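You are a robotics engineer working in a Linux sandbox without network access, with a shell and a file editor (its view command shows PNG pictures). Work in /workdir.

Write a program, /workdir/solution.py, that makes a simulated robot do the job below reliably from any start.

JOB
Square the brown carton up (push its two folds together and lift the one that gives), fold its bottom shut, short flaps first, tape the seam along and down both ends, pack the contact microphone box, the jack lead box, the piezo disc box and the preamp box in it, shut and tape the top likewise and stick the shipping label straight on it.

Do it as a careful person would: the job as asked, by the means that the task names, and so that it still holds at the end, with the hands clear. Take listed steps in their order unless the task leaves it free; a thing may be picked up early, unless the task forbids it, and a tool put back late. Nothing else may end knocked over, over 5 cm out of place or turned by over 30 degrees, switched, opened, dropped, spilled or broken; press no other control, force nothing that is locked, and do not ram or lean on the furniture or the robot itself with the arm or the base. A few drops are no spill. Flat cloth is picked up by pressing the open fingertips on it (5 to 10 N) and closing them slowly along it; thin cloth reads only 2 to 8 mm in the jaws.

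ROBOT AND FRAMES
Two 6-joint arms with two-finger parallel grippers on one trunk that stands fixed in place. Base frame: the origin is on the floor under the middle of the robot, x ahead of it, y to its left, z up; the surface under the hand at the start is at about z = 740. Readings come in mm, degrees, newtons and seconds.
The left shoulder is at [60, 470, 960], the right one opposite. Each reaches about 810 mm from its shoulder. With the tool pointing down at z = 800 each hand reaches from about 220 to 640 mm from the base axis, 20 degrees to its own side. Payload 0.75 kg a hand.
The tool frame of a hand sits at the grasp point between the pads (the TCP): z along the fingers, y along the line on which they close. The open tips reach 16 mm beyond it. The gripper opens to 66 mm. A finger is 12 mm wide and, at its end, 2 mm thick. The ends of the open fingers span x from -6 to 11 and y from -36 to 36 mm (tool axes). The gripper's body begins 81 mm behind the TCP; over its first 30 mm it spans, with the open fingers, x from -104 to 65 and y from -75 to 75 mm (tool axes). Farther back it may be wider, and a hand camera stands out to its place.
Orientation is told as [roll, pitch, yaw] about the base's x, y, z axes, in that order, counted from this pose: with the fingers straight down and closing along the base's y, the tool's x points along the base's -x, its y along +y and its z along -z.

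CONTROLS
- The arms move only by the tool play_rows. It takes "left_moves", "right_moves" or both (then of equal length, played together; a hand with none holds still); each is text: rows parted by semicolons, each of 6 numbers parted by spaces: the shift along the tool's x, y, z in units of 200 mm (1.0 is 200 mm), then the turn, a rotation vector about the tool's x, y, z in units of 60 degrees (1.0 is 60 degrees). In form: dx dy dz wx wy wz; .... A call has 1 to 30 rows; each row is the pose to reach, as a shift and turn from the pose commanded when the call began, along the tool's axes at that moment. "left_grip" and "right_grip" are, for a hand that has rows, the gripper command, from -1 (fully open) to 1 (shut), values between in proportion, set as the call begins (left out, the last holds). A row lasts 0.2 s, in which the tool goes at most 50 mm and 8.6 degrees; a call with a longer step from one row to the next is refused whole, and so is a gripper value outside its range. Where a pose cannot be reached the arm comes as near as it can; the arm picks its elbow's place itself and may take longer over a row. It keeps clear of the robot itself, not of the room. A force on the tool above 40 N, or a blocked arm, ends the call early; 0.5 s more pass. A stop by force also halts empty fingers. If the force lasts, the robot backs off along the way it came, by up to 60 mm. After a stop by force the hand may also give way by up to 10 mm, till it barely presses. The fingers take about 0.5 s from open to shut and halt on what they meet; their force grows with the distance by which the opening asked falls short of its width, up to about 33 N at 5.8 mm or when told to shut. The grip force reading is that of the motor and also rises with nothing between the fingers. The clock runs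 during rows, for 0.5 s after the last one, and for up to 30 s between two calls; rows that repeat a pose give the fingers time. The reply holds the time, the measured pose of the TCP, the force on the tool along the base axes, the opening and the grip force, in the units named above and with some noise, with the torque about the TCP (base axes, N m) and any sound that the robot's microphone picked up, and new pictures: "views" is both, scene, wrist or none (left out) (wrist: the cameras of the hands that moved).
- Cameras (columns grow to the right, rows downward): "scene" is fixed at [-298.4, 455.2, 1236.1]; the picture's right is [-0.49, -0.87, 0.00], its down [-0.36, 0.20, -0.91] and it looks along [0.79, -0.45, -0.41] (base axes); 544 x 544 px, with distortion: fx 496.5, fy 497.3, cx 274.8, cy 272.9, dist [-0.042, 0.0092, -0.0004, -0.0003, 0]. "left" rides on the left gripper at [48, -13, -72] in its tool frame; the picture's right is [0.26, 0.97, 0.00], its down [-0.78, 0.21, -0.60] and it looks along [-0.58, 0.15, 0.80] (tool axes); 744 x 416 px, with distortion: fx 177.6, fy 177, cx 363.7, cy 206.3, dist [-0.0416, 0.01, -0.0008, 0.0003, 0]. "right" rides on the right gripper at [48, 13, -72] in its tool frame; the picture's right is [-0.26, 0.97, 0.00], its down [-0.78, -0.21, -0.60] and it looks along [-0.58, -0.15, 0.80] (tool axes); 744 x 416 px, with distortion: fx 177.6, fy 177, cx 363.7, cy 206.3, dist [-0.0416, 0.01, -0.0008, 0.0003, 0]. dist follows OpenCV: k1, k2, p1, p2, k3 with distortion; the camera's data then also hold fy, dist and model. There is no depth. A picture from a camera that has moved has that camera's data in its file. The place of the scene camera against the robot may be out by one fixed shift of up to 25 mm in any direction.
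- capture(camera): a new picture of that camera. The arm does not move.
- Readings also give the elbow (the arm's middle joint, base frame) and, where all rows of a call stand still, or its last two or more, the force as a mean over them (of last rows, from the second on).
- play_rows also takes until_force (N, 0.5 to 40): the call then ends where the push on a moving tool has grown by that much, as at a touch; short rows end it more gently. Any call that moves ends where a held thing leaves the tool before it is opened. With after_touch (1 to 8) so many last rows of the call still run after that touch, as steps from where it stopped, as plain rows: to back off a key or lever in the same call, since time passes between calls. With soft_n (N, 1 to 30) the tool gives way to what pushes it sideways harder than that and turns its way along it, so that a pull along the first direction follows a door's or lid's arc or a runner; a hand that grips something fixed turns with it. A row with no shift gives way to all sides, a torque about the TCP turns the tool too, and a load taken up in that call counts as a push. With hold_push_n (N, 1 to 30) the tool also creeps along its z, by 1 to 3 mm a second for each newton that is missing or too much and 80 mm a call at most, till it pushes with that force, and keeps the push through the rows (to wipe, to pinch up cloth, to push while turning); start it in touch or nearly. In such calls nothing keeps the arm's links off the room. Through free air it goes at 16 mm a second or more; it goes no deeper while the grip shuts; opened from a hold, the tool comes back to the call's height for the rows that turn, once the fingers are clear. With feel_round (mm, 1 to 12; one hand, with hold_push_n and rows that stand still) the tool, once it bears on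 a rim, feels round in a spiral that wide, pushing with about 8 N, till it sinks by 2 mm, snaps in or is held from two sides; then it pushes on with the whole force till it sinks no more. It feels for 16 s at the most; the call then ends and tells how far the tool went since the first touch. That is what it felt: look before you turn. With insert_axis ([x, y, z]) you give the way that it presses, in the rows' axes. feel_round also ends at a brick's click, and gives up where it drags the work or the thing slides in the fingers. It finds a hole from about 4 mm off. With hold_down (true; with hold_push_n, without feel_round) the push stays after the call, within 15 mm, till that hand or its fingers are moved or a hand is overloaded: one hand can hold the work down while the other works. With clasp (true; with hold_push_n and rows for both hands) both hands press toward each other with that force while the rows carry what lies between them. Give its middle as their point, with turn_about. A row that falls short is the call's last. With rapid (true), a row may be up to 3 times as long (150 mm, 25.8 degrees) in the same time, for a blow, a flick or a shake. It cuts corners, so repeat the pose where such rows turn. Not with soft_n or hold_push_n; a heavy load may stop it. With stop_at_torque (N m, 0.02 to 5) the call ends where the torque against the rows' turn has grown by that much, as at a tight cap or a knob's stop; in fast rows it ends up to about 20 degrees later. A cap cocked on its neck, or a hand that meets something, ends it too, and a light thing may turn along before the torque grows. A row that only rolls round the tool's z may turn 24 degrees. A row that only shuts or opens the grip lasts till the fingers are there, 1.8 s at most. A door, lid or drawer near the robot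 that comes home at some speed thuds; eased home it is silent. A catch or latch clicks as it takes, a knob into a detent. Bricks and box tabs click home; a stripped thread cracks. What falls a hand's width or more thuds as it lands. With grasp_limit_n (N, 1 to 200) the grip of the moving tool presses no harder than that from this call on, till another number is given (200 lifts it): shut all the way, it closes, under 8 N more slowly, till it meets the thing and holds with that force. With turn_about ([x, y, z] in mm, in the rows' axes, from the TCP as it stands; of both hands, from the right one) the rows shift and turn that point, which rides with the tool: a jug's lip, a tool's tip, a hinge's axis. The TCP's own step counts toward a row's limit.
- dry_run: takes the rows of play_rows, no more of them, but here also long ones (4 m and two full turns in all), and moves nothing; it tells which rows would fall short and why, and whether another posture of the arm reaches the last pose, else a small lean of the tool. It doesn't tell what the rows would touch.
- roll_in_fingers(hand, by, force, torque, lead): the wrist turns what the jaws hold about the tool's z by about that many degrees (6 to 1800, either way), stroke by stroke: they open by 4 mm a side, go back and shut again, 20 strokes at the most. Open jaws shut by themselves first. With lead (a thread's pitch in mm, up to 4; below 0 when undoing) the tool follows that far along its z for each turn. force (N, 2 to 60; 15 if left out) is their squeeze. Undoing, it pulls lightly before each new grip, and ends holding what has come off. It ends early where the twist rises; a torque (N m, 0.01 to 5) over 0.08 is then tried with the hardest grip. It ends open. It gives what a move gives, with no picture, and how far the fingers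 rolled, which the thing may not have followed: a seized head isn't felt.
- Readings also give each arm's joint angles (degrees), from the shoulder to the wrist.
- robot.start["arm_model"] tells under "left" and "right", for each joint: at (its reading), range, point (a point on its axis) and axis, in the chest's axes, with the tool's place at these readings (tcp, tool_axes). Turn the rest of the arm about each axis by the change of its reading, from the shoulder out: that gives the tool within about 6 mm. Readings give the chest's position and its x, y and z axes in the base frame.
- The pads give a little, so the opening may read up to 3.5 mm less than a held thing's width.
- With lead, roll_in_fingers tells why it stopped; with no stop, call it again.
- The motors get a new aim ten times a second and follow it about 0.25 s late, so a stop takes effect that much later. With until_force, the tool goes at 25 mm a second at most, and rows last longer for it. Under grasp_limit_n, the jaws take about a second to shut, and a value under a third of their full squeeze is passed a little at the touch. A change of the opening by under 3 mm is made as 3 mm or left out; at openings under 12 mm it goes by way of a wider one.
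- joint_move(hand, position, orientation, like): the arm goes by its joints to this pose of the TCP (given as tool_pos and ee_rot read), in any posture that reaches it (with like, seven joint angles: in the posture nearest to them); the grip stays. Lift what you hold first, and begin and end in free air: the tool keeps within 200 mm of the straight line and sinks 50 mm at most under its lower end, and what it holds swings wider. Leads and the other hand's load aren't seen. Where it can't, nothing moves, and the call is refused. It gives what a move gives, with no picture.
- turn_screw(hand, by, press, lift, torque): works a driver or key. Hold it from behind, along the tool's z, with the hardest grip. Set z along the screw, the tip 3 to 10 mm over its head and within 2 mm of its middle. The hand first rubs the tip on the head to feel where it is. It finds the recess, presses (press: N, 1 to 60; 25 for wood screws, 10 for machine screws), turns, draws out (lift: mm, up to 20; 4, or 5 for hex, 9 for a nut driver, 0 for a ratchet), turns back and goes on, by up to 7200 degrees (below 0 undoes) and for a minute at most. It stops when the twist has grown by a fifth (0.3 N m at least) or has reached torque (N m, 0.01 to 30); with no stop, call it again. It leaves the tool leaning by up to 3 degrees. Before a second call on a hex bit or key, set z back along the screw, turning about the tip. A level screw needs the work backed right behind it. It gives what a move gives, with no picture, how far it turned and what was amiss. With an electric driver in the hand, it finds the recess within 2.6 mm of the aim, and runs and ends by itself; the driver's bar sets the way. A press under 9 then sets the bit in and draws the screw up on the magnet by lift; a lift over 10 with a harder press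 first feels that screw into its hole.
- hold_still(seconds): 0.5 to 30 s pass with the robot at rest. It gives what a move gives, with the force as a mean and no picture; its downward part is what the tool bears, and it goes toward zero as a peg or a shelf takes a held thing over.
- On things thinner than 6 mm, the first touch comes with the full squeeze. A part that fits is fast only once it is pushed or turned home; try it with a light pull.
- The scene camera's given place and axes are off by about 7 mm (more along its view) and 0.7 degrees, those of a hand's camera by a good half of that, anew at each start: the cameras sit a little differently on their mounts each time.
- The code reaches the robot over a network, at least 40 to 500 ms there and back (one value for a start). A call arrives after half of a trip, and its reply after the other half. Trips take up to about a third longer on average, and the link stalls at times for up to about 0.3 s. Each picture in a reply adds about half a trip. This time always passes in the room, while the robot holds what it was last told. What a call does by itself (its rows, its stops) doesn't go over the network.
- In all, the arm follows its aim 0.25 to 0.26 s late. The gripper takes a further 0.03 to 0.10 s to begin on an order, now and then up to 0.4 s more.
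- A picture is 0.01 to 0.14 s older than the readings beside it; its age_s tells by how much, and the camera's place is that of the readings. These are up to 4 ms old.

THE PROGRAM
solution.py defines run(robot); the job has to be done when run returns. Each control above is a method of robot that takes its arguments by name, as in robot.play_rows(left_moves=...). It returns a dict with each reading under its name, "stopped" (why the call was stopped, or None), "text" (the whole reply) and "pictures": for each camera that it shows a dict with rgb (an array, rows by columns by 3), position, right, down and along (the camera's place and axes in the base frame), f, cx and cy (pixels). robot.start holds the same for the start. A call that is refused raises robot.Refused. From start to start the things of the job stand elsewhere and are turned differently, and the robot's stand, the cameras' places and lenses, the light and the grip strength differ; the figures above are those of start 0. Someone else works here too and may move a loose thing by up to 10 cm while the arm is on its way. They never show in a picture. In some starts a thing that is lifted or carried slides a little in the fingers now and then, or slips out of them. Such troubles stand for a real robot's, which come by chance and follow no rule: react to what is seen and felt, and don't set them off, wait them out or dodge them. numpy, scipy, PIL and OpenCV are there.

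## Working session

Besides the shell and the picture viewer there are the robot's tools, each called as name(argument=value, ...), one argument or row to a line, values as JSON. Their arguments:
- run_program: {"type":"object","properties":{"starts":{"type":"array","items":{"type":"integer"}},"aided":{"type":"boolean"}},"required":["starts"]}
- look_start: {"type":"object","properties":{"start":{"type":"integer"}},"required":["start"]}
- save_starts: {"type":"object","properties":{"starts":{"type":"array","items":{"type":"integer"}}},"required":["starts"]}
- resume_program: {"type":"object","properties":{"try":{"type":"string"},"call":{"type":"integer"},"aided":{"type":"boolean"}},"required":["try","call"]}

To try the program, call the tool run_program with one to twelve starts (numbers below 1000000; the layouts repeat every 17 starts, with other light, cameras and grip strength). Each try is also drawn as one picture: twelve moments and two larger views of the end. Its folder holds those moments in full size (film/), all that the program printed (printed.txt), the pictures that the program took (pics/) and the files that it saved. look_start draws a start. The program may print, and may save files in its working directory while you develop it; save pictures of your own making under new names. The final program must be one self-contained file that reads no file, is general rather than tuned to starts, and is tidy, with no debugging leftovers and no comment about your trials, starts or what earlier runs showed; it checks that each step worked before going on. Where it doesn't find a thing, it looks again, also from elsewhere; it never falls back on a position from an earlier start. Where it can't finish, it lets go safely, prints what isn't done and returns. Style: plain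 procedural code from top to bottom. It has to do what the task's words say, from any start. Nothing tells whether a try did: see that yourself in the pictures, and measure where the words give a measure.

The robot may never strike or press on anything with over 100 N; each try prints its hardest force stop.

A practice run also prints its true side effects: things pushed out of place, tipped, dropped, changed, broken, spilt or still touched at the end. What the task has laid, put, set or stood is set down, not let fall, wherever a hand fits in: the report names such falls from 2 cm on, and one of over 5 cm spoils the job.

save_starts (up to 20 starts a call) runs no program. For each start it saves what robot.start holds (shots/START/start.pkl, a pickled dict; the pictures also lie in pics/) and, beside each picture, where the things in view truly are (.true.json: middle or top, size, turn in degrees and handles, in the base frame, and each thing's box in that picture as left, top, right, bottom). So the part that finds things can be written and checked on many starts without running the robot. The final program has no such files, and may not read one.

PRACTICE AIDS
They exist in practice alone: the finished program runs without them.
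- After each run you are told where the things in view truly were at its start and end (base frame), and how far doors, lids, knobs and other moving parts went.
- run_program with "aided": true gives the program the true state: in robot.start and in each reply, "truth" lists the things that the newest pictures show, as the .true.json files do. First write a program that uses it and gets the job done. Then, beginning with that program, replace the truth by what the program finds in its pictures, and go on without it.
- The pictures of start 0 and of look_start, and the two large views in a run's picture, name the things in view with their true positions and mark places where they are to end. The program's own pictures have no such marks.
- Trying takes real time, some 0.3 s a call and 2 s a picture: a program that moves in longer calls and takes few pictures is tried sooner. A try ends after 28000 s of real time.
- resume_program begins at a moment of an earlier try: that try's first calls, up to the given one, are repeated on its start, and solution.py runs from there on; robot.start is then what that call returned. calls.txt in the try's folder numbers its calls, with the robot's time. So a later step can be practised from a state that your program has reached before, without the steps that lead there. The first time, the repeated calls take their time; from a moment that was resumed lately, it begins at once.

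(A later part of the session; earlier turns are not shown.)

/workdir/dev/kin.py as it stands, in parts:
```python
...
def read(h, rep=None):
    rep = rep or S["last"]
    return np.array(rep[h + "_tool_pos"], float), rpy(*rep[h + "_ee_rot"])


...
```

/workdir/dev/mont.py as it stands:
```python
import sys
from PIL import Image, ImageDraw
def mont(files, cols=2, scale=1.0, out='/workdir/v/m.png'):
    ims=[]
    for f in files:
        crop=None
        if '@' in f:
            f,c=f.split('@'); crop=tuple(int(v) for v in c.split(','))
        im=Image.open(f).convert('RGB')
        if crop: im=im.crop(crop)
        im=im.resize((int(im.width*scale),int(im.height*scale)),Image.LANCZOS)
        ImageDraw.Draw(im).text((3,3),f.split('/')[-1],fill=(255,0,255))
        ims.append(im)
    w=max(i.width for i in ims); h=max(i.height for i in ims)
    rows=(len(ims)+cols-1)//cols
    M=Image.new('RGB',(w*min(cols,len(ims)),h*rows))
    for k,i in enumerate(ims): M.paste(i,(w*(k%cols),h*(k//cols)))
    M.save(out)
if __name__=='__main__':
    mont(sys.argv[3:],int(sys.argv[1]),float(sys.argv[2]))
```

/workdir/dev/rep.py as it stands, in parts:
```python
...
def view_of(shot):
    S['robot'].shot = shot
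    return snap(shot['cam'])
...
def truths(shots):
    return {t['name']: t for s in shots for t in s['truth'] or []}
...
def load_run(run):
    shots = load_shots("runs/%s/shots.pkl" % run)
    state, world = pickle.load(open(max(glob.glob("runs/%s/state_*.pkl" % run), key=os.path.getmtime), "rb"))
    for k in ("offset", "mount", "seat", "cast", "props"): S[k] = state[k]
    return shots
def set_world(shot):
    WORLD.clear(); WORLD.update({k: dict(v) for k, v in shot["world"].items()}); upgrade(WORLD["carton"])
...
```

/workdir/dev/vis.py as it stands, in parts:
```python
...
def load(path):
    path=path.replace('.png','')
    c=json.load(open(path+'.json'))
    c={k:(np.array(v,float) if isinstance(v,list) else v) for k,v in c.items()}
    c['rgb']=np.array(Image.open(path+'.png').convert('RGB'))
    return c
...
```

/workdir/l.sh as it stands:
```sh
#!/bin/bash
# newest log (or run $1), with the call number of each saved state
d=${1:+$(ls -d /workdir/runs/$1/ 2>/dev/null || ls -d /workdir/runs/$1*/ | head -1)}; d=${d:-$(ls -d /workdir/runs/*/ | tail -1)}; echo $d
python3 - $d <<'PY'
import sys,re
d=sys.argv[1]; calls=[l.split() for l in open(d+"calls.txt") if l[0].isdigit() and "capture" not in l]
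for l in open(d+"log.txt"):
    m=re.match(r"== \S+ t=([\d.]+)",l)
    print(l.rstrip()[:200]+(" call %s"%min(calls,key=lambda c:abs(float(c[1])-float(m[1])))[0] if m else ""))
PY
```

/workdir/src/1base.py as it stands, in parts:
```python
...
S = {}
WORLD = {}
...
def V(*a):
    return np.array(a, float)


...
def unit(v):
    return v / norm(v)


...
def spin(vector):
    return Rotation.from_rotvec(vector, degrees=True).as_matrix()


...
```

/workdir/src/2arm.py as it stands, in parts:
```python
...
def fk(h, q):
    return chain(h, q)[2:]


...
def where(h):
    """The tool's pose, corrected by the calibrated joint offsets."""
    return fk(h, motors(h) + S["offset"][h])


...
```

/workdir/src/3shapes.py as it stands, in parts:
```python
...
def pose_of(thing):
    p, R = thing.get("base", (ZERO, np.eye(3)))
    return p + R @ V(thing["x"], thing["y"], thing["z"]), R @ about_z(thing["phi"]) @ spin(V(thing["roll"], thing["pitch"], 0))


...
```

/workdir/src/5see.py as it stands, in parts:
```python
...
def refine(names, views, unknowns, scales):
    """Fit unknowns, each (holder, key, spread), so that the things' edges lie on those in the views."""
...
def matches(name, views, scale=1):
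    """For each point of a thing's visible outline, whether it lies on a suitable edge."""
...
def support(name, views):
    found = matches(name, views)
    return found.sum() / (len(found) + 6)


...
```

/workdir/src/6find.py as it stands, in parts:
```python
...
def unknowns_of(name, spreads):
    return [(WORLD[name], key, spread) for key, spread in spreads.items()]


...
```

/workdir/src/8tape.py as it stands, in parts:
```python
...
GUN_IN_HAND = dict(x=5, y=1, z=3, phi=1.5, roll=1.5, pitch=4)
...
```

```bash
cd /workdir && python3 - <<'E'
import pickle, numpy as np
for r, ts in (("088_start6", (1046, 1070)), ("088_start8", (1150, 1300))):
    for s in pickle.load(open("runs/%s/shots.pkl" % r, "rb")):
        if ts[0] < s["t"] < ts[1]: print(r, s["t"], s["cam"], s["motors"]["right"].round().tolist(), s["width"]["right"])
E
./l.sh 088_start8 | grep -v " read " | sed -n '/== s8/,/== taped+++/p' | cut -c1-230
```

```text
088_start6 1066.5 left [21.0, 8.0, 120.0, -60.0, -12.0, -48.0] 0.0
088_start6 1066.5 scene [21.0, 8.0, 120.0, -60.0, -12.0, -48.0] 0.0
088_start6 1066.5 left [21.0, 8.0, 120.0, -60.0, -12.0, -48.0] 0.0
088_start6 1066.5 scene [21.0, 8.0, 120.0, -60.0, -12.0, -48.0] 0.0
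088_start8 1160.7 right [11.0, 36.0, 60.0, 48.0, 74.0, -37.0] 21.8
088_start8 1160.7 scene [11.0, 36.0, 60.0, 48.0, 74.0, -37.0] 21.8
088_start8 1205.3 left [50.0, -6.0, 116.0, 2.0, 47.0, -2.0] 53.8
088_start8 1205.3 right [50.0, -6.0, 116.0, 2.0, 47.0, -2.0] 53.8
088_start8 1205.3 scene [50.0, -6.0, 116.0, 2.0, 47.0, -2.0] 53.8
088_start8 1214.4 left [42.0, -4.0, 132.0, 64.0, 26.0, 23.0] 65.8
088_start8 1214.4 right [42.0, -4.0, 132.0, 64.0, 26.0, 23.0] 65.8
088_start8 1214.4 scene [42.0, -4.0, 132.0, 64.0, 26.0, 23.0] 65.8
088_start8 1252.6 right [39.0, -1.0, 135.0, 75.0, 26.0, 7.0] 65.8
088_start8 1252.6 scene [39.0, -1.0, 135.0, 75.0, 26.0, 7.0] 65.8
088_start8 1256.8 right [26.0, -6.0, 113.0, 3.0, 63.0, -3.0] 65.8
088_start8 1256.8 scene [26.0, -6.0, 113.0, 3.0, 63.0, -3.0] 65.8
088_start8 1266.8 right [39.0, 14.0, 129.0, -70.0, 29.0, -84.0] 53.8
088_start8 1266.8 scene [39.0, 14.0, 129.0, -70.0, 29.0, -84.0] 53.8
088_start8 1279.5 right [25.0, -1.0, 107.0, 4.0, 69.0, -4.0] 53.8
088_start8 1279.5 scene [25.0, -1.0, 107.0, 4.0, 69.0, -4.0] 53.8
088_start8 1286.5 right [39.0, 17.0, 123.0, -59.0, 30.0, -98.0] 53.8
088_start8 1286.5 scene [39.0, 17.0, 123.0, -59.0, 30.0, -98.0] 53.8
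088_start8 1294.6 right [42.0, 10.0, 116.0, -47.0, 50.0, -116.0] 21.8
088_start8 1294.6 scene [42.0, 10.0, 116.0, -47.0, 50.0, -116.0] 21.8
088_start8 1294.6 scene [42.0, 10.0, 116.0, -47.0, 50.0, -116.0] 21.8
== s8 t=1080.3 call 630
room 13
  see#180 carton 0.89 [381,-41,791] phi 140 th 89 -53/93/-51/95 || [378,-46,790] yaw -41 tilt 90 phi 139 th 90 b ?/90/?/90 t -53/94/-54/95
     late [('l', 7)]
     late [('l', 7)]
     late [('l', -7)]
     late [('l', -5)]
long t=1122.0 | l [356,-21,858] off [-1,1,2] F [1,-3,12] w 65.9 | r [312,-164,901] off [0,-2,-2] F [5,6,-4] w 65.6
  see#182 carton 0.90 [382,-42,791] phi 140 th 90 90/92/90/92 || [377,-46,790] yaw -41 tilt 90 phi 139 th 90 b ?/?/?/90 t 91/99/91/98
== shut++ t=1122.0 call 662
  see#184 gun 0.91 [392,-292,767] phi 6 tilt 0 || err [7, 3, -2] yaw 0 tilt 0
tilt 0 -1 slack 17
  see#186 gun 0.87 [393,-292,768] phi 7 tilt 0 || err [8, 3, -1] yaw 1 tilt 0
gun t=1139.3 | r [396,-290,761] off [0,1,0] F [1,2,2] w 21.8
  see#188 gun 0.60* [2,-0,-8] phi -0 tilt 26 || err [12, 6, 10] yaw -6 tilt 19
== gun++ t=1143.3 call 675
  see#189 carton 0.92 [381,-41,791] phi 140 th 90 90/92/90/92 || [377,-46,790] yaw -41 tilt 90 phi 139 th 90 b ?/?/?/90 t 91/99/91/98
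  see#191 gun 0.46* [-1,1,-2] phi -1 tilt 90 || err [-3, -4, -2] yaw 10 tilt 76
  FAILED the tape gun is not to be seen in the hand
== taped++ t=1165.7 call 686
laid back t=1190.0 | r [412,-288,778] off [13,3,21] F [-6,-6,33] w 21.8
   !! 1191.9 right hand out of reach, approached as far as the arm can: row 1 (row 1: the arm can't take that pose from this posture; short by
  see#194 carton 0.94 [382,-43,791] phi 140 th 90 45/92/47/92 || [377,-46,790] yaw -41 tilt 90 phi 139 th 90 b 90/?/?/90 t 47/94/46/95
room 22
  see#197 carton 0.93 [382,-42,791] phi 140 th 90 44/99/47/94 || [377,-46,790] yaw -41 tilt 90 th 90 b 90/?/?/90 t 47/94/46/95
     late [('r', -9)]
     late [('r', -8)]
     late [('r', -7)]
     late [('r', -5)]
     late [('l', 12)]
     late [('l', 6)]
     late [('l', -6)]
     late [('l', 8)]
     late [('l', -7)]
     late [('l', -7)]
long t=1252.6 | l [358,-21,859] off [-1,2,2] F [0,1,18] w 65.9 | r [310,-168,910] off [-1,-6,7] F [5,6,-3] w 65.8
  see#199 carton 0.91 [382,-39,791] phi 140 th 90 90/92/90/92 || [377,-44,790] yaw -40 tilt 90 th 90 b 90/?/?/90 t 91/94/91/95
== shut+++ t=1252.6 call 738
  see#201 gun 0.90 [405,-288,767] phi 6 tilt 0 || err [9, 4, -2] yaw 1 tilt 0
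tilt 0 -1 slack 16
  see#203 gun 0.90 [404,-289,768] phi 6 tilt 0 || err [8, 3, -1] yaw 1 tilt 0
   !! 1269.4 stopped in row 8 (right hand): the force on the tool passed its limit at 40 N (the readings are from after the stop); the commande
gun t=1269.4 | r [447,-281,807] off [0,0,0] F [2,2,0] w 53.9
  see#205 gun 0.92 [426,-277,768] phi 5 tilt 0 || err [7, 4, -1] yaw 1 tilt 0
tilt 0 -1 slack 16
  see#207 gun 0.86 [426,-279,768] phi 5 tilt 0 || err [8, 2, -1] yaw 1 tilt 0
gun t=1290.6 | r [431,-276,760] off [1,1,0] F [-2,-2,4] w 21.8
  see#209 gun 0.83* [-5,-1,-2] phi 0 tilt 19 || err [7, 1, -2] yaw -5 tilt 19
== gun+++ t=1294.6 call 762
  see#210 carton 0.87 [382,-40,791] phi 140 th 90 90/92/90/92 || [376,-44,790] yaw -40 tilt 90 phi 140 th 90 b 90/?/?/90 t 84/94/85/95
  see#212 gun 0.73* [-1,2,1] phi -1 tilt 91 || err [7, 4, 0] yaw 42 tilt 91
cant 0 grasp [-0.2 -1.  -9.6] [157.7  34.6  88.8]
  see#213 carton 0.85 [382,-39,791] phi 140 th 90 90/92/90/92 || [377,-43,790] yaw -40 tilt 90 th 90 b 90/?/?/90 t 81/94/83/95
  see#215 gun 0.68* [2,0,-0] phi 0 tilt 90 || err [7, 3, 0] yaw 42 tilt 90
cant 0 grasp [ 1.6 -1.  -8.5] [159.2  34.6  90.1]
behind t=1349.0 | l [410,20,857] off [-1,-5,5] F [2,-1,23] w 65.9
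  see#216 carton 0.90 [380,-36,791] phi 141 th 90 90/92/90/92 || [375,-41,790] yaw -40 tilt 90 th 90 b 90/?/?/90 t 91/94/91/95
  see#217 carton 0.84 [380,-35,791] phi 141 th 90 90/92/90/92 || [375,-41,790] yaw -40 tilt 90 th 90 b 90/?/?/90 t 90/94/91/95
  see#218 carton 0.92 [380,-35,791] phi 141 th 90 90/92/90/92 || [375,-41,790] yaw -40 tilt 90 th 90 b 90/?/?/90 t 90/94/91/95
== taped+++ t=1379.5 call 842
```

```bash
cd /workdir && cat src/8tape.py; ls runs/088_start8/see_1[89]*; python3 dev/mont.py 1 0.75 runs/088_start8/see_188_gun.jpg runs/088_start8/see_191_gun.jpg
```

```text
# ---------------------------------------------------------------- taping

GUN_IN_HAND = dict(x=5, y=1, z=3, phi=1.5, roll=1.5, pitch=4)
GUN_ON_SEAM = dict(x=1, z=1, pitch=3)
TAIL = 50


def take_gun():
    """Grip the gun's handle next to the roll and lift it. Tells whether it is in the jaws.

    Its weight may turn it in the jaws till its tail rests on the hand.
    """
    p, R = pose_of(find("gun", FLAT, ["right"]))

    def poses(tilt, side):
        return [(p + R @ V(4, 0, up - 7), R @ spin(side * (tilt + up / 8) * EX) @ frame(V(sind(32), 0, -cosd(32)), EX)) for up in (70, 0, 150)]

    tilt, side = max(((tilt, side) for tilt in (0, 2, 4, 6, 8) for side in (-1, 1)),
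                     key=lambda choice: min(slack("right", poses(*choice)), 11) - choice[0] / 4)
    near, grasp, above = poses(tilt, side)
    log("tilt %d %d slack %.0f" % (tilt, side, slack("right", poses(tilt, side))))  #dbg
    if not reach_for("gun", FLAT, {"right": [near, grasp, above]}, 54):
        return False
    if go({"right": grasp}, 14):
        settle(["right"])
        grip(["right"], 0, 4)
    show("gun", ["right"])  #dbg
    if not holds("right", 22):
        grip(["right"], 54)
        go({"right": near})
        return False
    hanging = frame(V(sind(41), 0, -cosd(41)), EX).T
    take("right", "gun", (grasp, above), (hanging @ V(-1, 0, 8), hanging))
    go({"right": above}, 10)
    look_in_hand("right", "gun", GUN_IN_HAND, ("right", "scene"))
    return True


def tape_seam(press):
    """Roll the tape up the right end, along the seam and down the left end, and cut it there. The left hand holds the carton.

    Tells whether the tape was heard to run off in one piece.
    """
    top, u, v = carton_top()
    wall, lid, cant = LONG / 2 + CARD + 12, CARD / 2 + 12, 0

    def poses(along, height, lean, forward=0, down=0):
        top, u, v = carton_top()
        R = frame(-v, -EZ * cosd(lean) - u * sind(lean)) @ about_y(cant)
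        roller = top + along * u + height * EZ - 0.25 * min(forward, 0) * v
        return {"left": aim("left"), "right": bring("right", (roller - R @ ROLLER, R))}

    def choose_cant(keys):
        """Cant the roller as far as the arm's reach demands."""
        nonlocal cant
        for cant in range(0, 16, 2):
            plan = trace("right", paths_of(poses, keys)["right"])
            if plan and min(q[2] for q in plan) > 34:
                return

    def pushes(along, height, lean, forward, down):
        return {"left": -(12 + press + min(abs(forward), 4) - down / 2) * EZ, "right": forward * u - down * EZ}

    def roll(keys, normal=None, n=5):
        for key in keys:
            glide(poses, [course[-1], key], n, pushes)
            course.append(key)
            true_roller("%4.0f %3.0f %3.0f" % key[:3], *carton_top()[:2])  #dbg
            if norm(lag("right")) > 40 or not holds("right", 22):
                raise Failed("the tape gun is held up")
            if normal is not None:
                correct("right", normal)
            if norm(lag("left")[:2]) > 4:
                correct("left", EZ)

    course = [(-wall - 30, 25, -32, 0, 0)]
    outline = course + [(-wall - 22, -TAIL, -40), (-wall, lid, -20), (0, lid, -12), (wall, lid, 45), (wall, -TAIL, 57), (wall, -TAIL, 30)]
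    look_at_seam()
    for _ in range(2):
        choose_cant(outline)
        reach({"right": paths_of(poses, outline)["right"]})
        settle(["right"])
        if not look_in_hand("right", "gun", GUN_IN_HAND, ("right", "scene")):
            raise Failed("the tape gun is not to be seen in the hand")
        log("cant %d grasp %s %s" % (cant, S["grasp"]["right"][0].round(1), S["contact"]["right"].round(1)))  #dbg
        if angle_between(poses(*course[0])["right"][1], aim("right")[1]) < 4:
            break
    roll([(-wall - 22, -TAIL, -40, 0, 0)], ZERO, 9)
    look_at_seam()
    roll([(-wall - 10, -TAIL, -40, 0, 0)], ZERO, 3)
    S["heard"] = ""
    for force in press + np.arange(4):
        roll([(-wall, -TAIL, -40, force, 0)], u)
        if "rip" in S["heard"]:
            break
    felt = touch_point("right")
    roll([(-wall, -32, -38, force, -2)], u)
    S["heard"] = ""
    roll([(-wall, -12, -30, force, -2), (-wall, -6, -26, 4, -2)], u)
    for more in range(0, 20, 2):
        roll([(-wall + 4 + 1.5 * more, lid - 5 + 0.5 * more, -21, 2, -1)], n=3 if more else 5)
        if (touch_point("right") - felt) @ u > 18:
            break
    else:
        raise Failed("the tape gun does not get over the carton's edge")
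    roll([(max(course[-1][0] + 8, -98), lid, -20, 1.5, 3)], n=3)
    roll([(-80, lid, -18, 1, press)], EZ)
    look_in_hand("right", "gun", GUN_ON_SEAM, ("right", "scene"))
    choose_cant(outline[3:])
    log("cant %d grasp %s %s" % (cant, S["grasp"]["right"][0].round(1), S["contact"]["right"].round(1)))  #dbg
    roll([(-55, lid, -16, 1, press + 1), (-30, lid, -15, 1, press + 1)], EZ)
    hold_from_behind(top, u, v)
    look_at_seam()
    roll([(5, lid, -12, 1, press + 1), (40, lid, -5, 1, press + 2), (70, lid, 12, 1, press + 1)], EZ, 7)
    look_at_seam()
    roll([(92, lid, 28, 0, press - 1)], EZ, 7)
    felt = touch_point("right")
    roll([(wall - 12, lid - 1, 40, 0, 3)], n=4)
    for more in range(0, 30, 3):
        roll([(wall - 3 + more, -3, 48, -1, 1)], n=3 if more else 5)
        if (felt - touch_point("right"))[2] > 13:
            break
    else:
        raise Failed("the tape gun does not get over the carton's edge")
    roll([(wall + 1, -8, 53, -3, 1)], n=4)
    look_at_seam()
    whole, S["heard"] = S["heard"].count("rip") > 5 and "snap" not in S["heard"], ""
    force = press + 1.5
    for height, rips in ((-12, 1), (-22, 1), (-32, 2), (-41, 2), (-TAIL, 2)):
        roll([(wall, height, 57, -force, 1)], u, 4)
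        force += S["heard"].count("rip") < rips
    roll([(wall, -TAIL, 46, -press / 2, 0), (wall + 2, -TAIL, 36, -press / 2, 0)], u)
    roll([(wall + 30, -TAIL + 10, 32, 0, 0), (wall + 30, lid + 25, 15, 0, 0)], ZERO, 7)
    return whole


def look_at_seam():
    locate("carton", [snap("scene")], SHUT, 0)


def hold_from_behind(top, u, v):
    """Move the left hand from the seam to the back flap, where it keeps the carton from sliding."""
    back = about_z(16) @ v
    side = tip(top + 15 * u + 55 * v + 4 * EZ, frame(-back * sind(56) - EZ * cosd(56), back))
    now = aim("left")
    S["push"]["left"] = ZERO
    go({"left": shifted(now, 20 * u + 25 * EZ)}, 8)
    go({"left": shifted(now, 60 * u + 50 * v + 45 * EZ)}, 18)
    go({"left": shifted(side, 25 * EZ + 10 * v)}, 18)
    settle(["left"])
    hold_down(side, 14)
    show("behind", ["left"])  #dbg


def tails_show():
    """Whether the tape runs down both ends: there the middle of the wall is redder than its sides."""
    top, u, v = carton_top()
    ends = {h: top + SIDE[h] * (LONG / 2 + CARD) * u for h in HANDS}
    turn_to({"right": (ends["right"] - 40 * EZ, 200, 75, 35), "left": (ends["left"] - 40 * EZ, 200, 0, 40)})
    views = {h: snap(h) for h in HANDS}
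    locate("carton", [*views.values(), snap("scene")], SHUT)
    top, u, v = carton_top()
    across, down = np.meshgrid(np.arange(-44, 45, 2), np.arange(12, 32, 2))
    gains = []
    for h, view in views.items():
        wall = top + SIDE[h] * (LONG / 2 + CARD) * u + across[..., None] * v - down[..., None] * EZ
        red, green, blue = np.moveaxis(sample(view["rgb"], project(view, wall)), -1, 0)
        redness = np.log((red + 1) / (green + 1))
        gains.append(np.median(redness[np.abs(across) < 16]) - np.median(redness[np.abs(across) > 30]))
    log("  tails %s" % np.round(gains, 2)); ends_draw(views)  #dbg
    return min(gains) > 0.025
runs/088_start8/see_180_car.jpg
runs/088_start8/see_182_car.jpg
runs/088_start8/see_188_gun.jpg
runs/088_start8/see_189_car.jpg
runs/088_start8/see_191_gun.jpg
runs/088_start8/see_194_car.jpg
runs/088_start8/see_197_car.jpg
runs/088_start8/see_199_car.jpg
```

View /workdir/v/m.png

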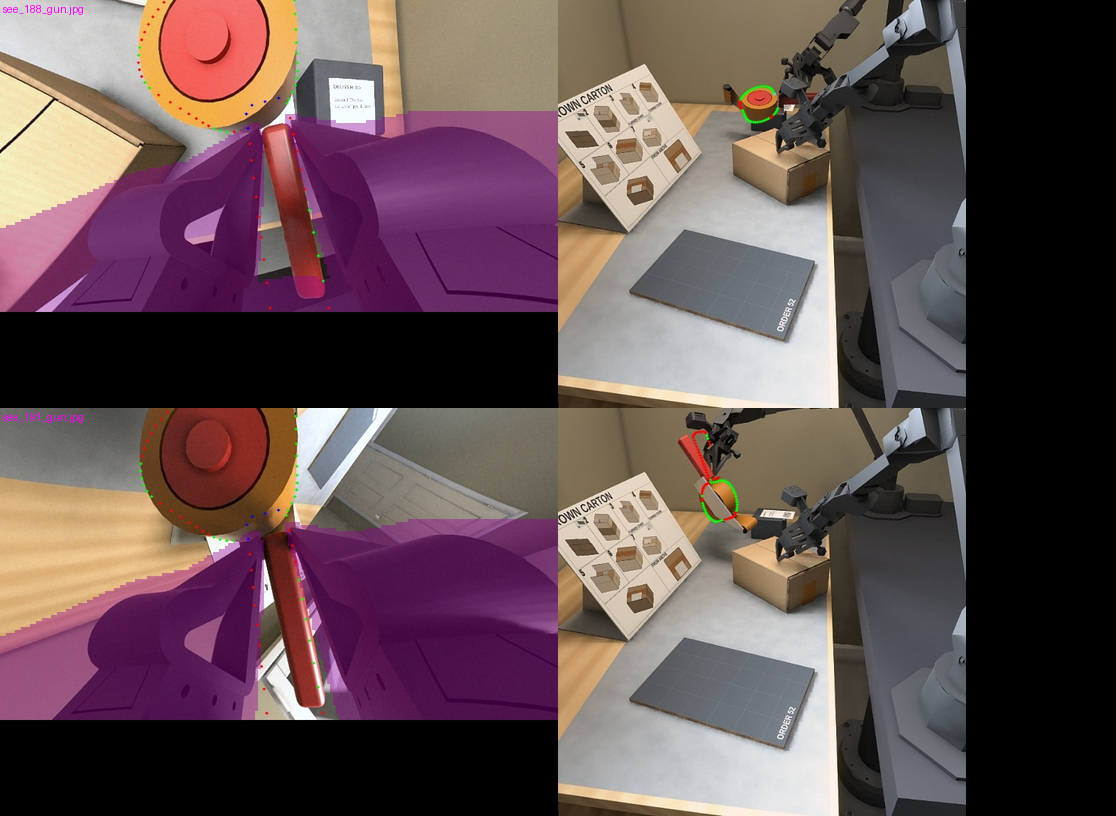

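```bash
cd /workdir && cat dev/rep.py; ls dev | tr '\n' ' '; grep -h "see#.* gun .*\[-\?[0-9],-\?[0-9],-\?[0-9]\]" runs/088_start*/log.txt runs/084_start*/log.txt | cut -c1-100 | awk '{print $3,$4,$8,$11,$12,$13,$17}' | paste - - - | column -t | head -30
```

```text
"""Replay saved shots through snap()."""
import glob, sys, os
os.chdir('/workdir')
for f in sorted(glob.glob('src/[1-9]*.py')) + ['src/dbg.py']: exec(compile(open(f).read(), f, 'exec'))
np.set_printoptions(precision=1, suppress=True, linewidth=200)
def to_rpy(R): return Rotation.from_matrix(R @ DOWNWARD).as_euler("xyz", degrees=True)
def reply_of(shot):
    r = dict(time_s=shot.get('t', 0), pictures={shot['cam']: shot['pic']}, truth=shot['truth'])
    for h in HANDS:
        p, R = fk(h, shot['motors'][h])
        r.update({h + "_tool_pos": p, h + "_ee_rot": to_rpy(R), h + "_joint angles": np.insert(shot['motors'][h], 2, 0), h + "_grip_width": shot['width'][h]})
    return r
class Replay:
    def __init__(s, shots): s.start = reply_of(shots[0])
    def capture(s, camera):
        S['last'] = reply_of(s.shot); return dict(pictures=S['last']['pictures'], truth=s.shot['truth'])
def view_of(shot):
    S['robot'].shot = shot
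    return snap(shot['cam'])
def load_shots(path):
    shots = pickle.load(open(path, 'rb'))
    for x in shots:
        if x['pic']['rgb'].ndim == 1: x['pic']['rgb'] = cv2.imdecode(x['pic']['rgb'], -1)
    begin(Replay(shots)); return shots
def truths(shots):
    return {t['name']: t for s in shots for t in s['truth'] or []}
def calib(shots, views):
    c = WORLD["carton"] = dict(x=450, y=-20, z=0, phi=90, theta=2, tilt=0, lower=0, upper0=0, upper1=0, upper2=0, upper3=0)
    c['x'], c['y'], c['phi'] = search("carton", views[:1], 200, range(-20, 21, 10))[0]
    unk = [(c,'x',15),(c,'y',15),(c,'phi',5)]
    refine(["carton"], views[:1], unk, (3,2,1))
    unk += [(S['offset'][h], i, sp) for h in HANDS for i, sp in enumerate((1,.5,.5,3,2,3))] + [(S['mount'][h], i, sp) for h in HANDS for i, sp in enumerate((4,4,4,.3,.3,.3))] + [(S['mount']['scene'], i, sp) for i, sp in enumerate((12,12,12,.7,.7,.7))]
    refine(["carton"], views[:1]+views[3:], unk, (6,4,3,2))
    for v in views: mask(v)
    refine(["carton"], views[:1]+views[3:], unk, (1,1,1))
    return unk
def crop(view, name, half=70, zoom=3):
    im = overlay(view, [name], zoom); u = project(view, edge_points(parts_of(name, WORLD[name]))).mean(0)
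    return cv2.getRectSubPix(im, (2*half*zoom, 2*half*zoom), tuple(float(v) for v in u*zoom))

def load_run(run):
    shots = load_shots("runs/%s/shots.pkl" % run)
    state, world = pickle.load(open(max(glob.glob("runs/%s/state_*.pkl" % run), key=os.path.getmtime), "rb"))
    for k in ("offset", "mount", "seat", "cast", "props"): S[k] = state[k]
    return shots
def set_world(shot):
    WORLD.clear(); WORLD.update({k: dict(v) for k, v in shot["world"].items()}); upgrade(WORLD["carton"])
def carton_truth(shots):
    """middle, phi of the long walls, theta"""
    W = {k.replace("brown carton", "").strip(): v for k, v in truths(shots).items() if k.startswith("brown carton")}
    for a, b in (("", "back wall"), ("left wall", "right wall")):
        if a in W and b in W: return (V(*W[a]["centre"]) + W[b]["centre"]) / 2, W[""]["yaw"] % 180 if "" in W else np.nan
report = lambda *a: None
a1.py a10.py a11.py a12.py a13.py a14.py a15.py a16.py a17.py a2.py a3.py a4.py a5.py a6.py a7.py a8.py a9.py b1.py b2.py b3.py b4.py b5.py b6.py b7.py b8.py base.py c1.py c2.py c3.py c4.py c5.py c6.py c7.py d1.py d2.py d3.py d4.py dbg.py e1.py e10.py e11.py e12.py e13.py e14.py e15.py e16.py e17.py e18.py e19.py e2.py e20.py e21.py e22.py e23.py e24.py e25.py e26.py e27.py e28.py e29.py e3.py e30.py e31.py e32.py e33.py e33a.py e34.py e35.py e36.py e37.py e38.py e4.py e5.py e6.py e7.py e8.py e9.py ed.py f1.py f2.py f3.py f4.py f5.py f6.py f7.py f8.py f9.py fa.py fb.py fm.py fm2.py fr.py g1.py kin.py lib.py mock.py mont.py rep.py sk.py vis.py x1.py bash: column: command not found
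```

```bash
cd /workdir && cat > dev/h1.py <<'E'
exec(open("/workdir/dev/rep.py").read())
def hang(R, ax): a = R.T @ ax; return np.degrees(np.arctan2(a[0], a[2]))
def cases(run):
    shots = load_run(run)
    for i, s in enumerate(shots):
        if "base" in s["world"].get("gun", {}) and s["cam"] == "right":
            set_world(s); views = [view_of(x) for x in shots[i:i + 2]]
            T = truths(shots[i:i + 2])["red tape gun"]; p, R = where("right")
            g, hd = V(*T["centre"]), V(*T["handles"][0]); z = pose_of(WORLD["gun"])[1][:, 2]
            a = unit(g - hd); z = unit(z - a * (z @ a)); x = spin(-9.94 * z) @ a
            yield i, views, p, R, hang(R, x), R.T @ (g - 45 * x - 17.5 * np.cross(z, x) - p)
if __name__ == "__main__":
  for run in sys.argv[1:]:
    for i, views, p, R, th, tp in cases(run):
        thing, last, out = WORLD["gun"], dict(WORLD["gun"]), ""
        if views[0]["arms"]["right"][0][1] > 20 and 0: continue
        for k in (0, -9, -4.5, 4.5, 9):
            thing.update(last, pitch=k)
            refine(["gun"], views, unknowns_of("gun", GUN_IN_HAND), (3, 2, 1, 1))
            q, A = pose_of(thing); m = [matches("gun", [v]) for v in views]
            out += " | %.2f %3.0f %3.0f,%3.0f" % (support("gun", views), hang(R, A[:, 0]), *(R.T @ (q - p))[::2])
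        thing.update(last); q, A = pose_of(thing)
        print(run[4:], i + 2, "true %3.0f %3.0f,%3.0f prior %3.0f %3.0f,%3.0f" % (th, tp[0], tp[2], hang(R, A[:, 0]), *(R.T @ (q - p))[::2]), out)
E
python3 dev/h1.py 088_start8 088_start3
```

```text
start8 66 true  58  -4,-15 prior  49   4, -7  | 0.64  56  -0, -4 | 0.78  59   1, -8 | 0.77  59   1, -8 | 0.64  55  -0, -4 | 0.27  46   0, -9
start8 69 true  57   6,-14 prior  59   1, -8  | 0.68  58   1, -8 | 0.68  58   0, -8 | 0.68  58   1, -8 | 0.67  58   1, -8 | 0.60  56   1, -8
start8 72 true  57   6,-13 prior  58   0, -8  | 0.73  58   1, -8 | 0.73  58   1, -8 | 0.73  58   1, -8 | 0.75  58   1, -8 | 0.76  57   1, -8
start8 89 true  57  -5,-14 prior  49   4, -7  | 0.59  55  -1, -4 | 0.77  59  -0, -9 | 0.67  57  -0, -6 | 0.58  55  -1, -4 | 0.44  45   6, -7
start8 92 true  57   6,-15 prior  59  -0, -9  | 0.64  58   0, -8 | 0.65  58   0, -8 | 0.61  58   0, -9 | 0.64  58   0, -8 | 0.58  56   0, -8
start8 95 true  57   5,-14 prior  58   0, -8  | 0.72  58   0, -9 | 0.72  58   0, -9 | 0.72  58   0, -9 | 0.72  58   0, -9 | 0.72  58   0, -9
start8 188 true  56 -25, 14 prior  49   4, -7  | 0.59  40   1,  0 | 0.54  42  -1,  0 | 0.54  42  -1, -0 | 0.61  38   3, -1 | 0.60  36   5, -2
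start8 191 true  56 -14, 14 prior  40   1,  1  | 0.45  39  -1,  1 | 0.46  42  -4,  4 | 0.45  41  -3,  3 | 0.48  38  -0,  1 | 0.36  35   1,  1
start8 209 true  58  -5,-14 prior  49   4, -7  | 0.77  59  -0, -8 | 0.82  59  -0, -8 | 0.83  59  -0, -8 | 0.70  58  -0, -6 | 0.49  47   6, -9
start8 212 true  58   5,-15 prior  59  -0, -8  | 0.73  58  -0,-10 | 0.72  58  -0,-10 | 0.73  58  -0,-10 | 0.73  58  -0,-10 | 0.68  57  -0, -9
start8 215 true  58   6,-14 prior  58  -0,-10  | 0.77  59   1, -8 | 0.77  59   1, -8 | 0.77  59   1, -8 | 0.73  58   1, -9 | 0.73  58   2, -9
start3 60 true  58   4, -6 prior  49   4, -7  | 0.59  55   1, -2 | 0.74  58   2, -7 | 0.76  58   2, -7 | 0.56  54   1, -2 | 0.30  39   1, -7
start3 63 true  58  -0, -3 prior  58   2, -7  | 0.72  58   3, -8 | 0.74  57   3, -9 | 0.72  58   3, -8 | 0.74  57   3, -9 | 0.74  57   3, -9
start3 66 true  58   2, -4 prior  57   3, -9  | 0.74  58   5, -6 | 0.76  58   6, -7 | 0.76  58   6, -7 | 0.74  58   5, -6 | 0.74  57   5, -6
start3 80 true  59   4, -6 prior  49   4, -7  | 0.60  55   0, -2 | 0.75  58   1, -7 | 0.76  58   1, -7 | 0.54  54  -0, -2 | 0.25  41   1, -8
start3 83 true  58  -2, -5 prior  59   2, -8  | 0.69  58   3, -9 | 0.72  58   2, -8 | 0.70  57   3,-10 | 0.70  57   3,-10 | 0.71  57   3,-10
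start3 86 true  56   0, -5 prior  57   3,-10  | 0.76  55   5, -9 | 0.74  56   5, -8 | 0.73  55   6, -8 | 0.69  55   5, -8 | 0.77  55   5, -9
start3 167 true  58   5, -7 prior  49   4, -7  | 0.60  56   2, -3 | 0.76  59   2, -7 | 0.59  56   2, -4 | 0.60  55   2, -3 | 0.29  39   2, -9
start3 170 true  58  -1, -5 prior  59   2, -7  | 0.75  58   4, -9 | 0.74  58   4, -9 | 0.75  58   4, -8 | 0.73  57   4,-10 | 0.74  57   4,-10
start3 173 true  57   2, -5 prior  58   4, -9  | 0.77  56   5, -8 | 0.78  57   5, -8 | 0.78  57   5, -8 | 0.77  56   5, -8 | 0.75  56   5, -9
```

```bash
cd /workdir && cat > /tmp/t.py <<'E'
__name__ = "x"
exec(open("/workdir/dev/h1.py").read())
shots = load_run("088_start8")
for i in (184, 185, 186, 187, 189, 190, 205, 206, 207, 208, 210, 211):
    s = shots[i]; T = {t["name"]: t for t in s["truth"]}.get("red tape gun")
    p, R = fk("right", s["motors"]["right"] + S["offset"]["right"])
    if T: print(i + 1, s["cam"], T["centre"], T["handles"], T["tilt"], "in tool", R.T @ (T["centre"] - p), R.T @ (T["handles"][0] - p))
set_world(shots[186]); a = view_of(shots[186]); set_world(shots[207]); b = view_of(shots[207])
cv2.imwrite("/workdir/v/m.png", np.hstack([np.clip(v["rgb"], 0, 255)[:, 150:600] for v in (a, b)])[..., ::-1].astype(np.uint8))
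E
python3 /tmp/t.py
```

```text
185 right [428.0, -272.0, 769.0] [[337.0, -299.0, 769.0]] 0 in tool [ -2.4 -24.3  67.3] [-82.9  -8.   19.7]
186 scene [428.0, -272.0, 769.0] [[337.0, -299.0, 769.0]] 0 in tool [ -2.4 -24.3  67.3] [-82.9  -8.   19.7]
187 right [426.0, -281.0, 878.0] [[334.0, -307.0, 886.0]] 19 in tool [ 12.7 -15.6  38.3] [-66.2   1.3 -13.7]
188 scene [426.0, -281.0, 878.0] [[335.0, -307.0, 886.0]] 19 in tool [ 12.7 -15.6  38.3] [-65.3   1.4 -13.2]
190 right [591.0, -208.0, 960.0] [[633.0, -209.0, 1045.0]] 76 in tool [ 23.5 -15.8  38.2] [-54.1   0.8 -13.6]
191 scene [591.0, -208.0, 960.0] [[633.0, -209.0, 1045.0]] 76 in tool [ 23.5 -15.8  38.2] [-54.1   0.8 -13.6]
206 right [462.0, -260.0, 769.0] [[370.0, -285.0, 769.0]] 0 in tool [ -2.2 -23.6  67.1] [-83.1  -6.4  19.7]
207 scene [462.0, -260.0, 769.0] [[370.0, -285.0, 769.0]] 0 in tool [ -2.2 -23.6  67.1] [-83.1  -6.4  19.7]
208 right [461.0, -256.0, 911.0] [[370.0, -280.0, 917.0]] 19 in tool [ 31.7 -16.3  10.4] [-46.9   0.5 -38.9]
209 scene [462.0, -256.0, 912.0] [[370.0, -280.0, 918.0]] 19 in tool [ 33.1 -15.9  10.1] [-46.4   0.9 -39.7]
211 right [582.0, -216.0, 958.0] [[608.0, -241.0, 1046.0]] 91 in tool [ 42.9 -15.3   8.6] [-36.3   1.1 -41.5]
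212 scene [582.0, -216.0, 958.0] [[608.0, -241.0, 1046.0]] 91 in tool [ 42.9 -15.3   8.6] [-36.3   1.1 -41.5]
```

View /workdir/v/m.png

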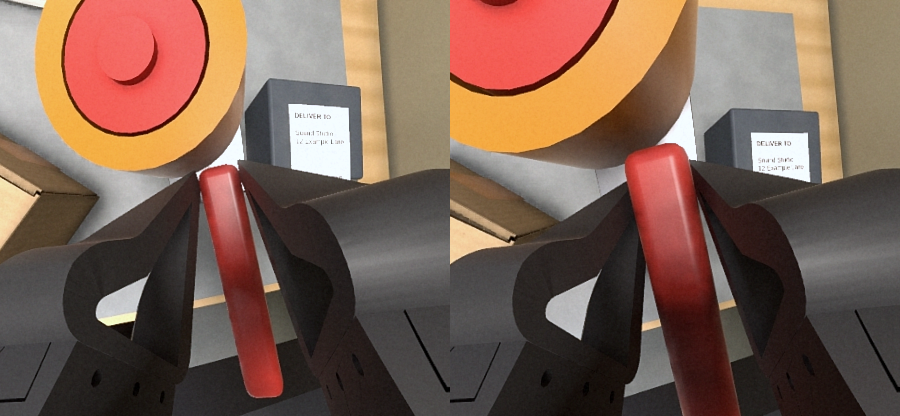

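```bash
cd /workdir && ./l.sh 088_start3 | sed -n '/== gun t/,/== taped t/p' | grep -v see# | cut -c1-150 | tail -29;  ./l.sh 088_start8 | sed -n '/== gun t/,/== taped t/p' | grep -v see# | cut -c1-150 | tail -29 | awk '{print $1,$2,$3,$11,$NF}' | tr '\n' ';'; ./l.sh 088_start8 | sed -n '/== s3/,/== s4/p' | cut -c1-170
```

```text
  -114  10 -21 read [-106,0,10] F [-10,13,-1] w 22.6 true [-118,3,3] lean -16 tip 1 c [-2,0] L[-2,-3,1]
  -110  11 -21 read [-106,0,11] F [-11,12,-2] w 22.6 true [-120,2,3] lean -15 tip 1 c [-2,0] L[-2,-3,1]
  -108  12 -21 read [-105,-1,11] F [-10,12,-3] w 22.6 true [-119,1,3] lean -15 tip 1 c [-2,0] L[-2,-4,1]
  -104  13 -21 read [-106,-1,11] F [-10,12,-2] w 22.6 true [-120,0,3] lean -14 tip 1 c [-2,-2] L[-2,-2,1]
  -102  14 -21 read [-104,-1,14] F [-10,12,-2] w 22.6 true [-118,0,6] lean -14 tip 1 c [-2,-2] L[-2,-2,1]
   -98  15 -21 read [-88,0,17] F [-6,11,-2] w 22.0 true [-83,7,15] lean -19 tip -0 c [-2,-2] L[-2,-2,1]
   -90  14 -20 read [-81,0,13] F [-7,9,1] w 21.8 true [-81,6,11] lean -19 tip -1 c [-2,-2] L[-2,-1,1] snap, r
   -80  14 -18 read [-75,-3,12] F [-6,9,5] w 21.8 true [-73,1,11] lean -18 tip -0 c [-2,-3] L[-2,0,1] r
cant 0 grasp [ 5.  -0.9 -6.7] [162.2  33.4  93.2]
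   -55  14 -16 read [-56,-3,9] F [-6,8,6] w 21.8 true [-54,2,11] lean -16 tip 0 c [-2,-5] L[-1,2,1] r
   -30  14 -15 read [-29,-1,9] F [-5,7,7] w 21.8 true [-28,2,11] lean -15 tip 0 c [-2,-5] L[-2,2,1] r
behind t=427.6 | l [409,25,929] off [-1,-5,3] F [-5,3,22] w 66.1
     5  14 -12 read [6,-1,8] F [-4,7,6] w 21.8 true [8,4,11] lean -12 tip -0 c [-3,2] L[2,4,-2] r
    40  14  -5 read [41,-2,9] F [-2,7,10] w 22.0 true [45,1,11] lean -5 tip 0 c [-2,5] L[-1,1,-2] r
    70  14  12 read [60,-1,9] F [-3,-3,8] w 21.8 true [60,1,11] lean 15 tip 1 c [-3,8] L[-1,1,-2] r
    92  14  28 read [79,-2,8] F [-5,-8,4] w 21.8 true [77,-1,11] lean 33 tip 2 c [-1,8] L[-1,-1,-1] r
   108  13  40 read [122,-4,-7] F [-7,-9,-6] w 21.8 true [121,-3,-3] lean 39 tip 1 c [-2,11] L[-2,-1,0] r
   118  -3  48 read [122,-2,-19] F [-8,-9,-5] w 21.8 true [123,0,-16] lean 47 tip 0 c [-1,17] L[-2,-3,1]
   122  -8  53 read [117,-1,-23] F [-8,-10,-5] w 21.8 true [118,0,-21] lean 53 tip 0 c [-1,17] L[-1,-4,1]
   120 -12  57 read [107,2,-27] F [-1,-7,-4] w 22.3 true [117,1,-31] lean 53 tip 0 c [-5,0] L[-1,-4,0]
   120 -22  57 read [103,0,-33] F [11,7,-3] w 22.6 true [116,-5,-43] lean 53 tip 2 c [-5,0] L[-1,-4,0] r
   120 -32  57 read [101,-1,-42] F [13,8,-6] w 22.9 true [116,-10,-52] lean 54 tip 3 c [-5,0] L[-1,-4,0]
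   120 -41  57 read [101,1,-43] F [15,11,-6] w 22.9 true [117,-10,-53] lean 53 tip 2 c [-5,0] L[-1,-4,0]
   120 -50  57 read [101,1,-47] F [11,7,-6] w 22.9 true [115,-8,-57] lean 53 tip 2 c [-5,0] L[-1,-4,0]
   120 -50  46 read [100,3,-37] F [10,13,-6] w 22.9 true [118,-6,-46] lean 41 tip 2 c [-5,0] L[-1,-4,0]
   122 -50  36 read [104,-2,-46] F [8,11,-6] w 22.9 true [122,-12,-52] lean 31 tip 3 c [-5,0] L[-1,-4,0]
   150 -40  32 read [156,-1,-36] F [-3,-5,-7] w 22.9 true [175,-10,-38] lean 25 tip 2 c [-5,0] L[-2,-4,0]
   150  39  15 read [154,0,31] F [1,3,-9] w 22.6 true [166,-1,32] lean 12 tip 1 c [-5,0] L[-2,-3,1] snap
== taped t=466.5 call 255
-120 -6 -26 [-122,0,-13] r;-116 9 -21 [-99,0,11] L[-2,2,-1];-114 10 -21 [-98,2,11] L[-2,2,-1];-110 11 -21 [-94,0,11] L[-2,2,-1];-108 12 -21 [-93,-1,11] L[-2,2,-1];-104 13 -21 [-87,0,14] L[-2,2,-1];-96 14 -20 [-85,-4,10] L[-1,3,-2];-80 14 -18 [-73,-6,10] r;cant 0 grasp  92.9];-55 14 -16 [-50,-7,10] r;-30 14 -15 [-25,-6,10] r;behind t=423.9 | 65.9 65.9;5 14 -12 [12,-8,11] r;40 14 -5 [46,-8,11] r;70 14 12 [67,-6,11] rr;92 14 28 [87,-6,11] r;108 13 40 [126,-9,-5] L[0,0,-3];118 -3 48 [125,-7,-15] L[0,-1,-3];122 -8 53 [120,-9,-19] L[-1,-3,-1];120 -12 57 [119,-10,-32] L[0,-4,-1];120 -22 57 [119,-12,-43] r;120 -32 57 [119,-12,-51] L[-1,-3,0];120 -41 57 [118,-14,-64] L[0,-3,0];120 -50 57 [119,-12,-65] L[0,-3,0];120 -50 46 [121,-11,-47] L[0,-2,-1];122 -50 36 [122,-11,-52] L[0,-2,-1];150 -40 32 [169,0,-34] L[-1,-2,-1];150 39 15 [163,2,31] snap;== taped t=454.9  266;== s3 t=203.7 call 93
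room 21
  see#46 carton 0.85 [386,-27,865] phi 103 th 84 -10/1/-2/1 || [382,-31,864] yaw -78 tilt 90 phi 102 th 85 b -7/0/-0/1 t ?/-1/?/1
creased t=222.1 | l [366,75,892] off [2,1,0] F [-5,8,1] w 20.3 | r [415,-132,895] off [7,-4,3] F [-2,-4,2] w 20.6
  see#49 carton 0.88 [379,-37,865] phi 140 th 89 -9/91/-1/91 || [374,-40,864] yaw -41 tilt 90 phi 139 th 89 b -7/90/-2/89 t ?/-1/1/?
room 21
  see#52 carton 0.79 [380,-36,865] phi 140 th 89 -7/90/-3/89 || [374,-40,864] yaw -41 tilt 90 phi 139 th 89 b -7/90/-2/89 t ?/-1/?/1
   !! 269.2 stopped in row 2 (left hand): the held thing left the tool; the commanded pose is now the measured one
creased t=270.6 | l [298,28,892] off [-2,0,0] F [-4,5,-3] w 17.0 | r [463,-108,898] off [6,-6,6] F [5,0,-4] w 17.3
  see#55 carton 0.88 [386,-37,866] phi 144 th 88 -9/103/-1/105 || [382,-41,864] yaw -37 tilt 90 phi 143 th 87 b -8/102/-1/102 t ?/-1/1/?
== s4 t=292.2 call 127
```

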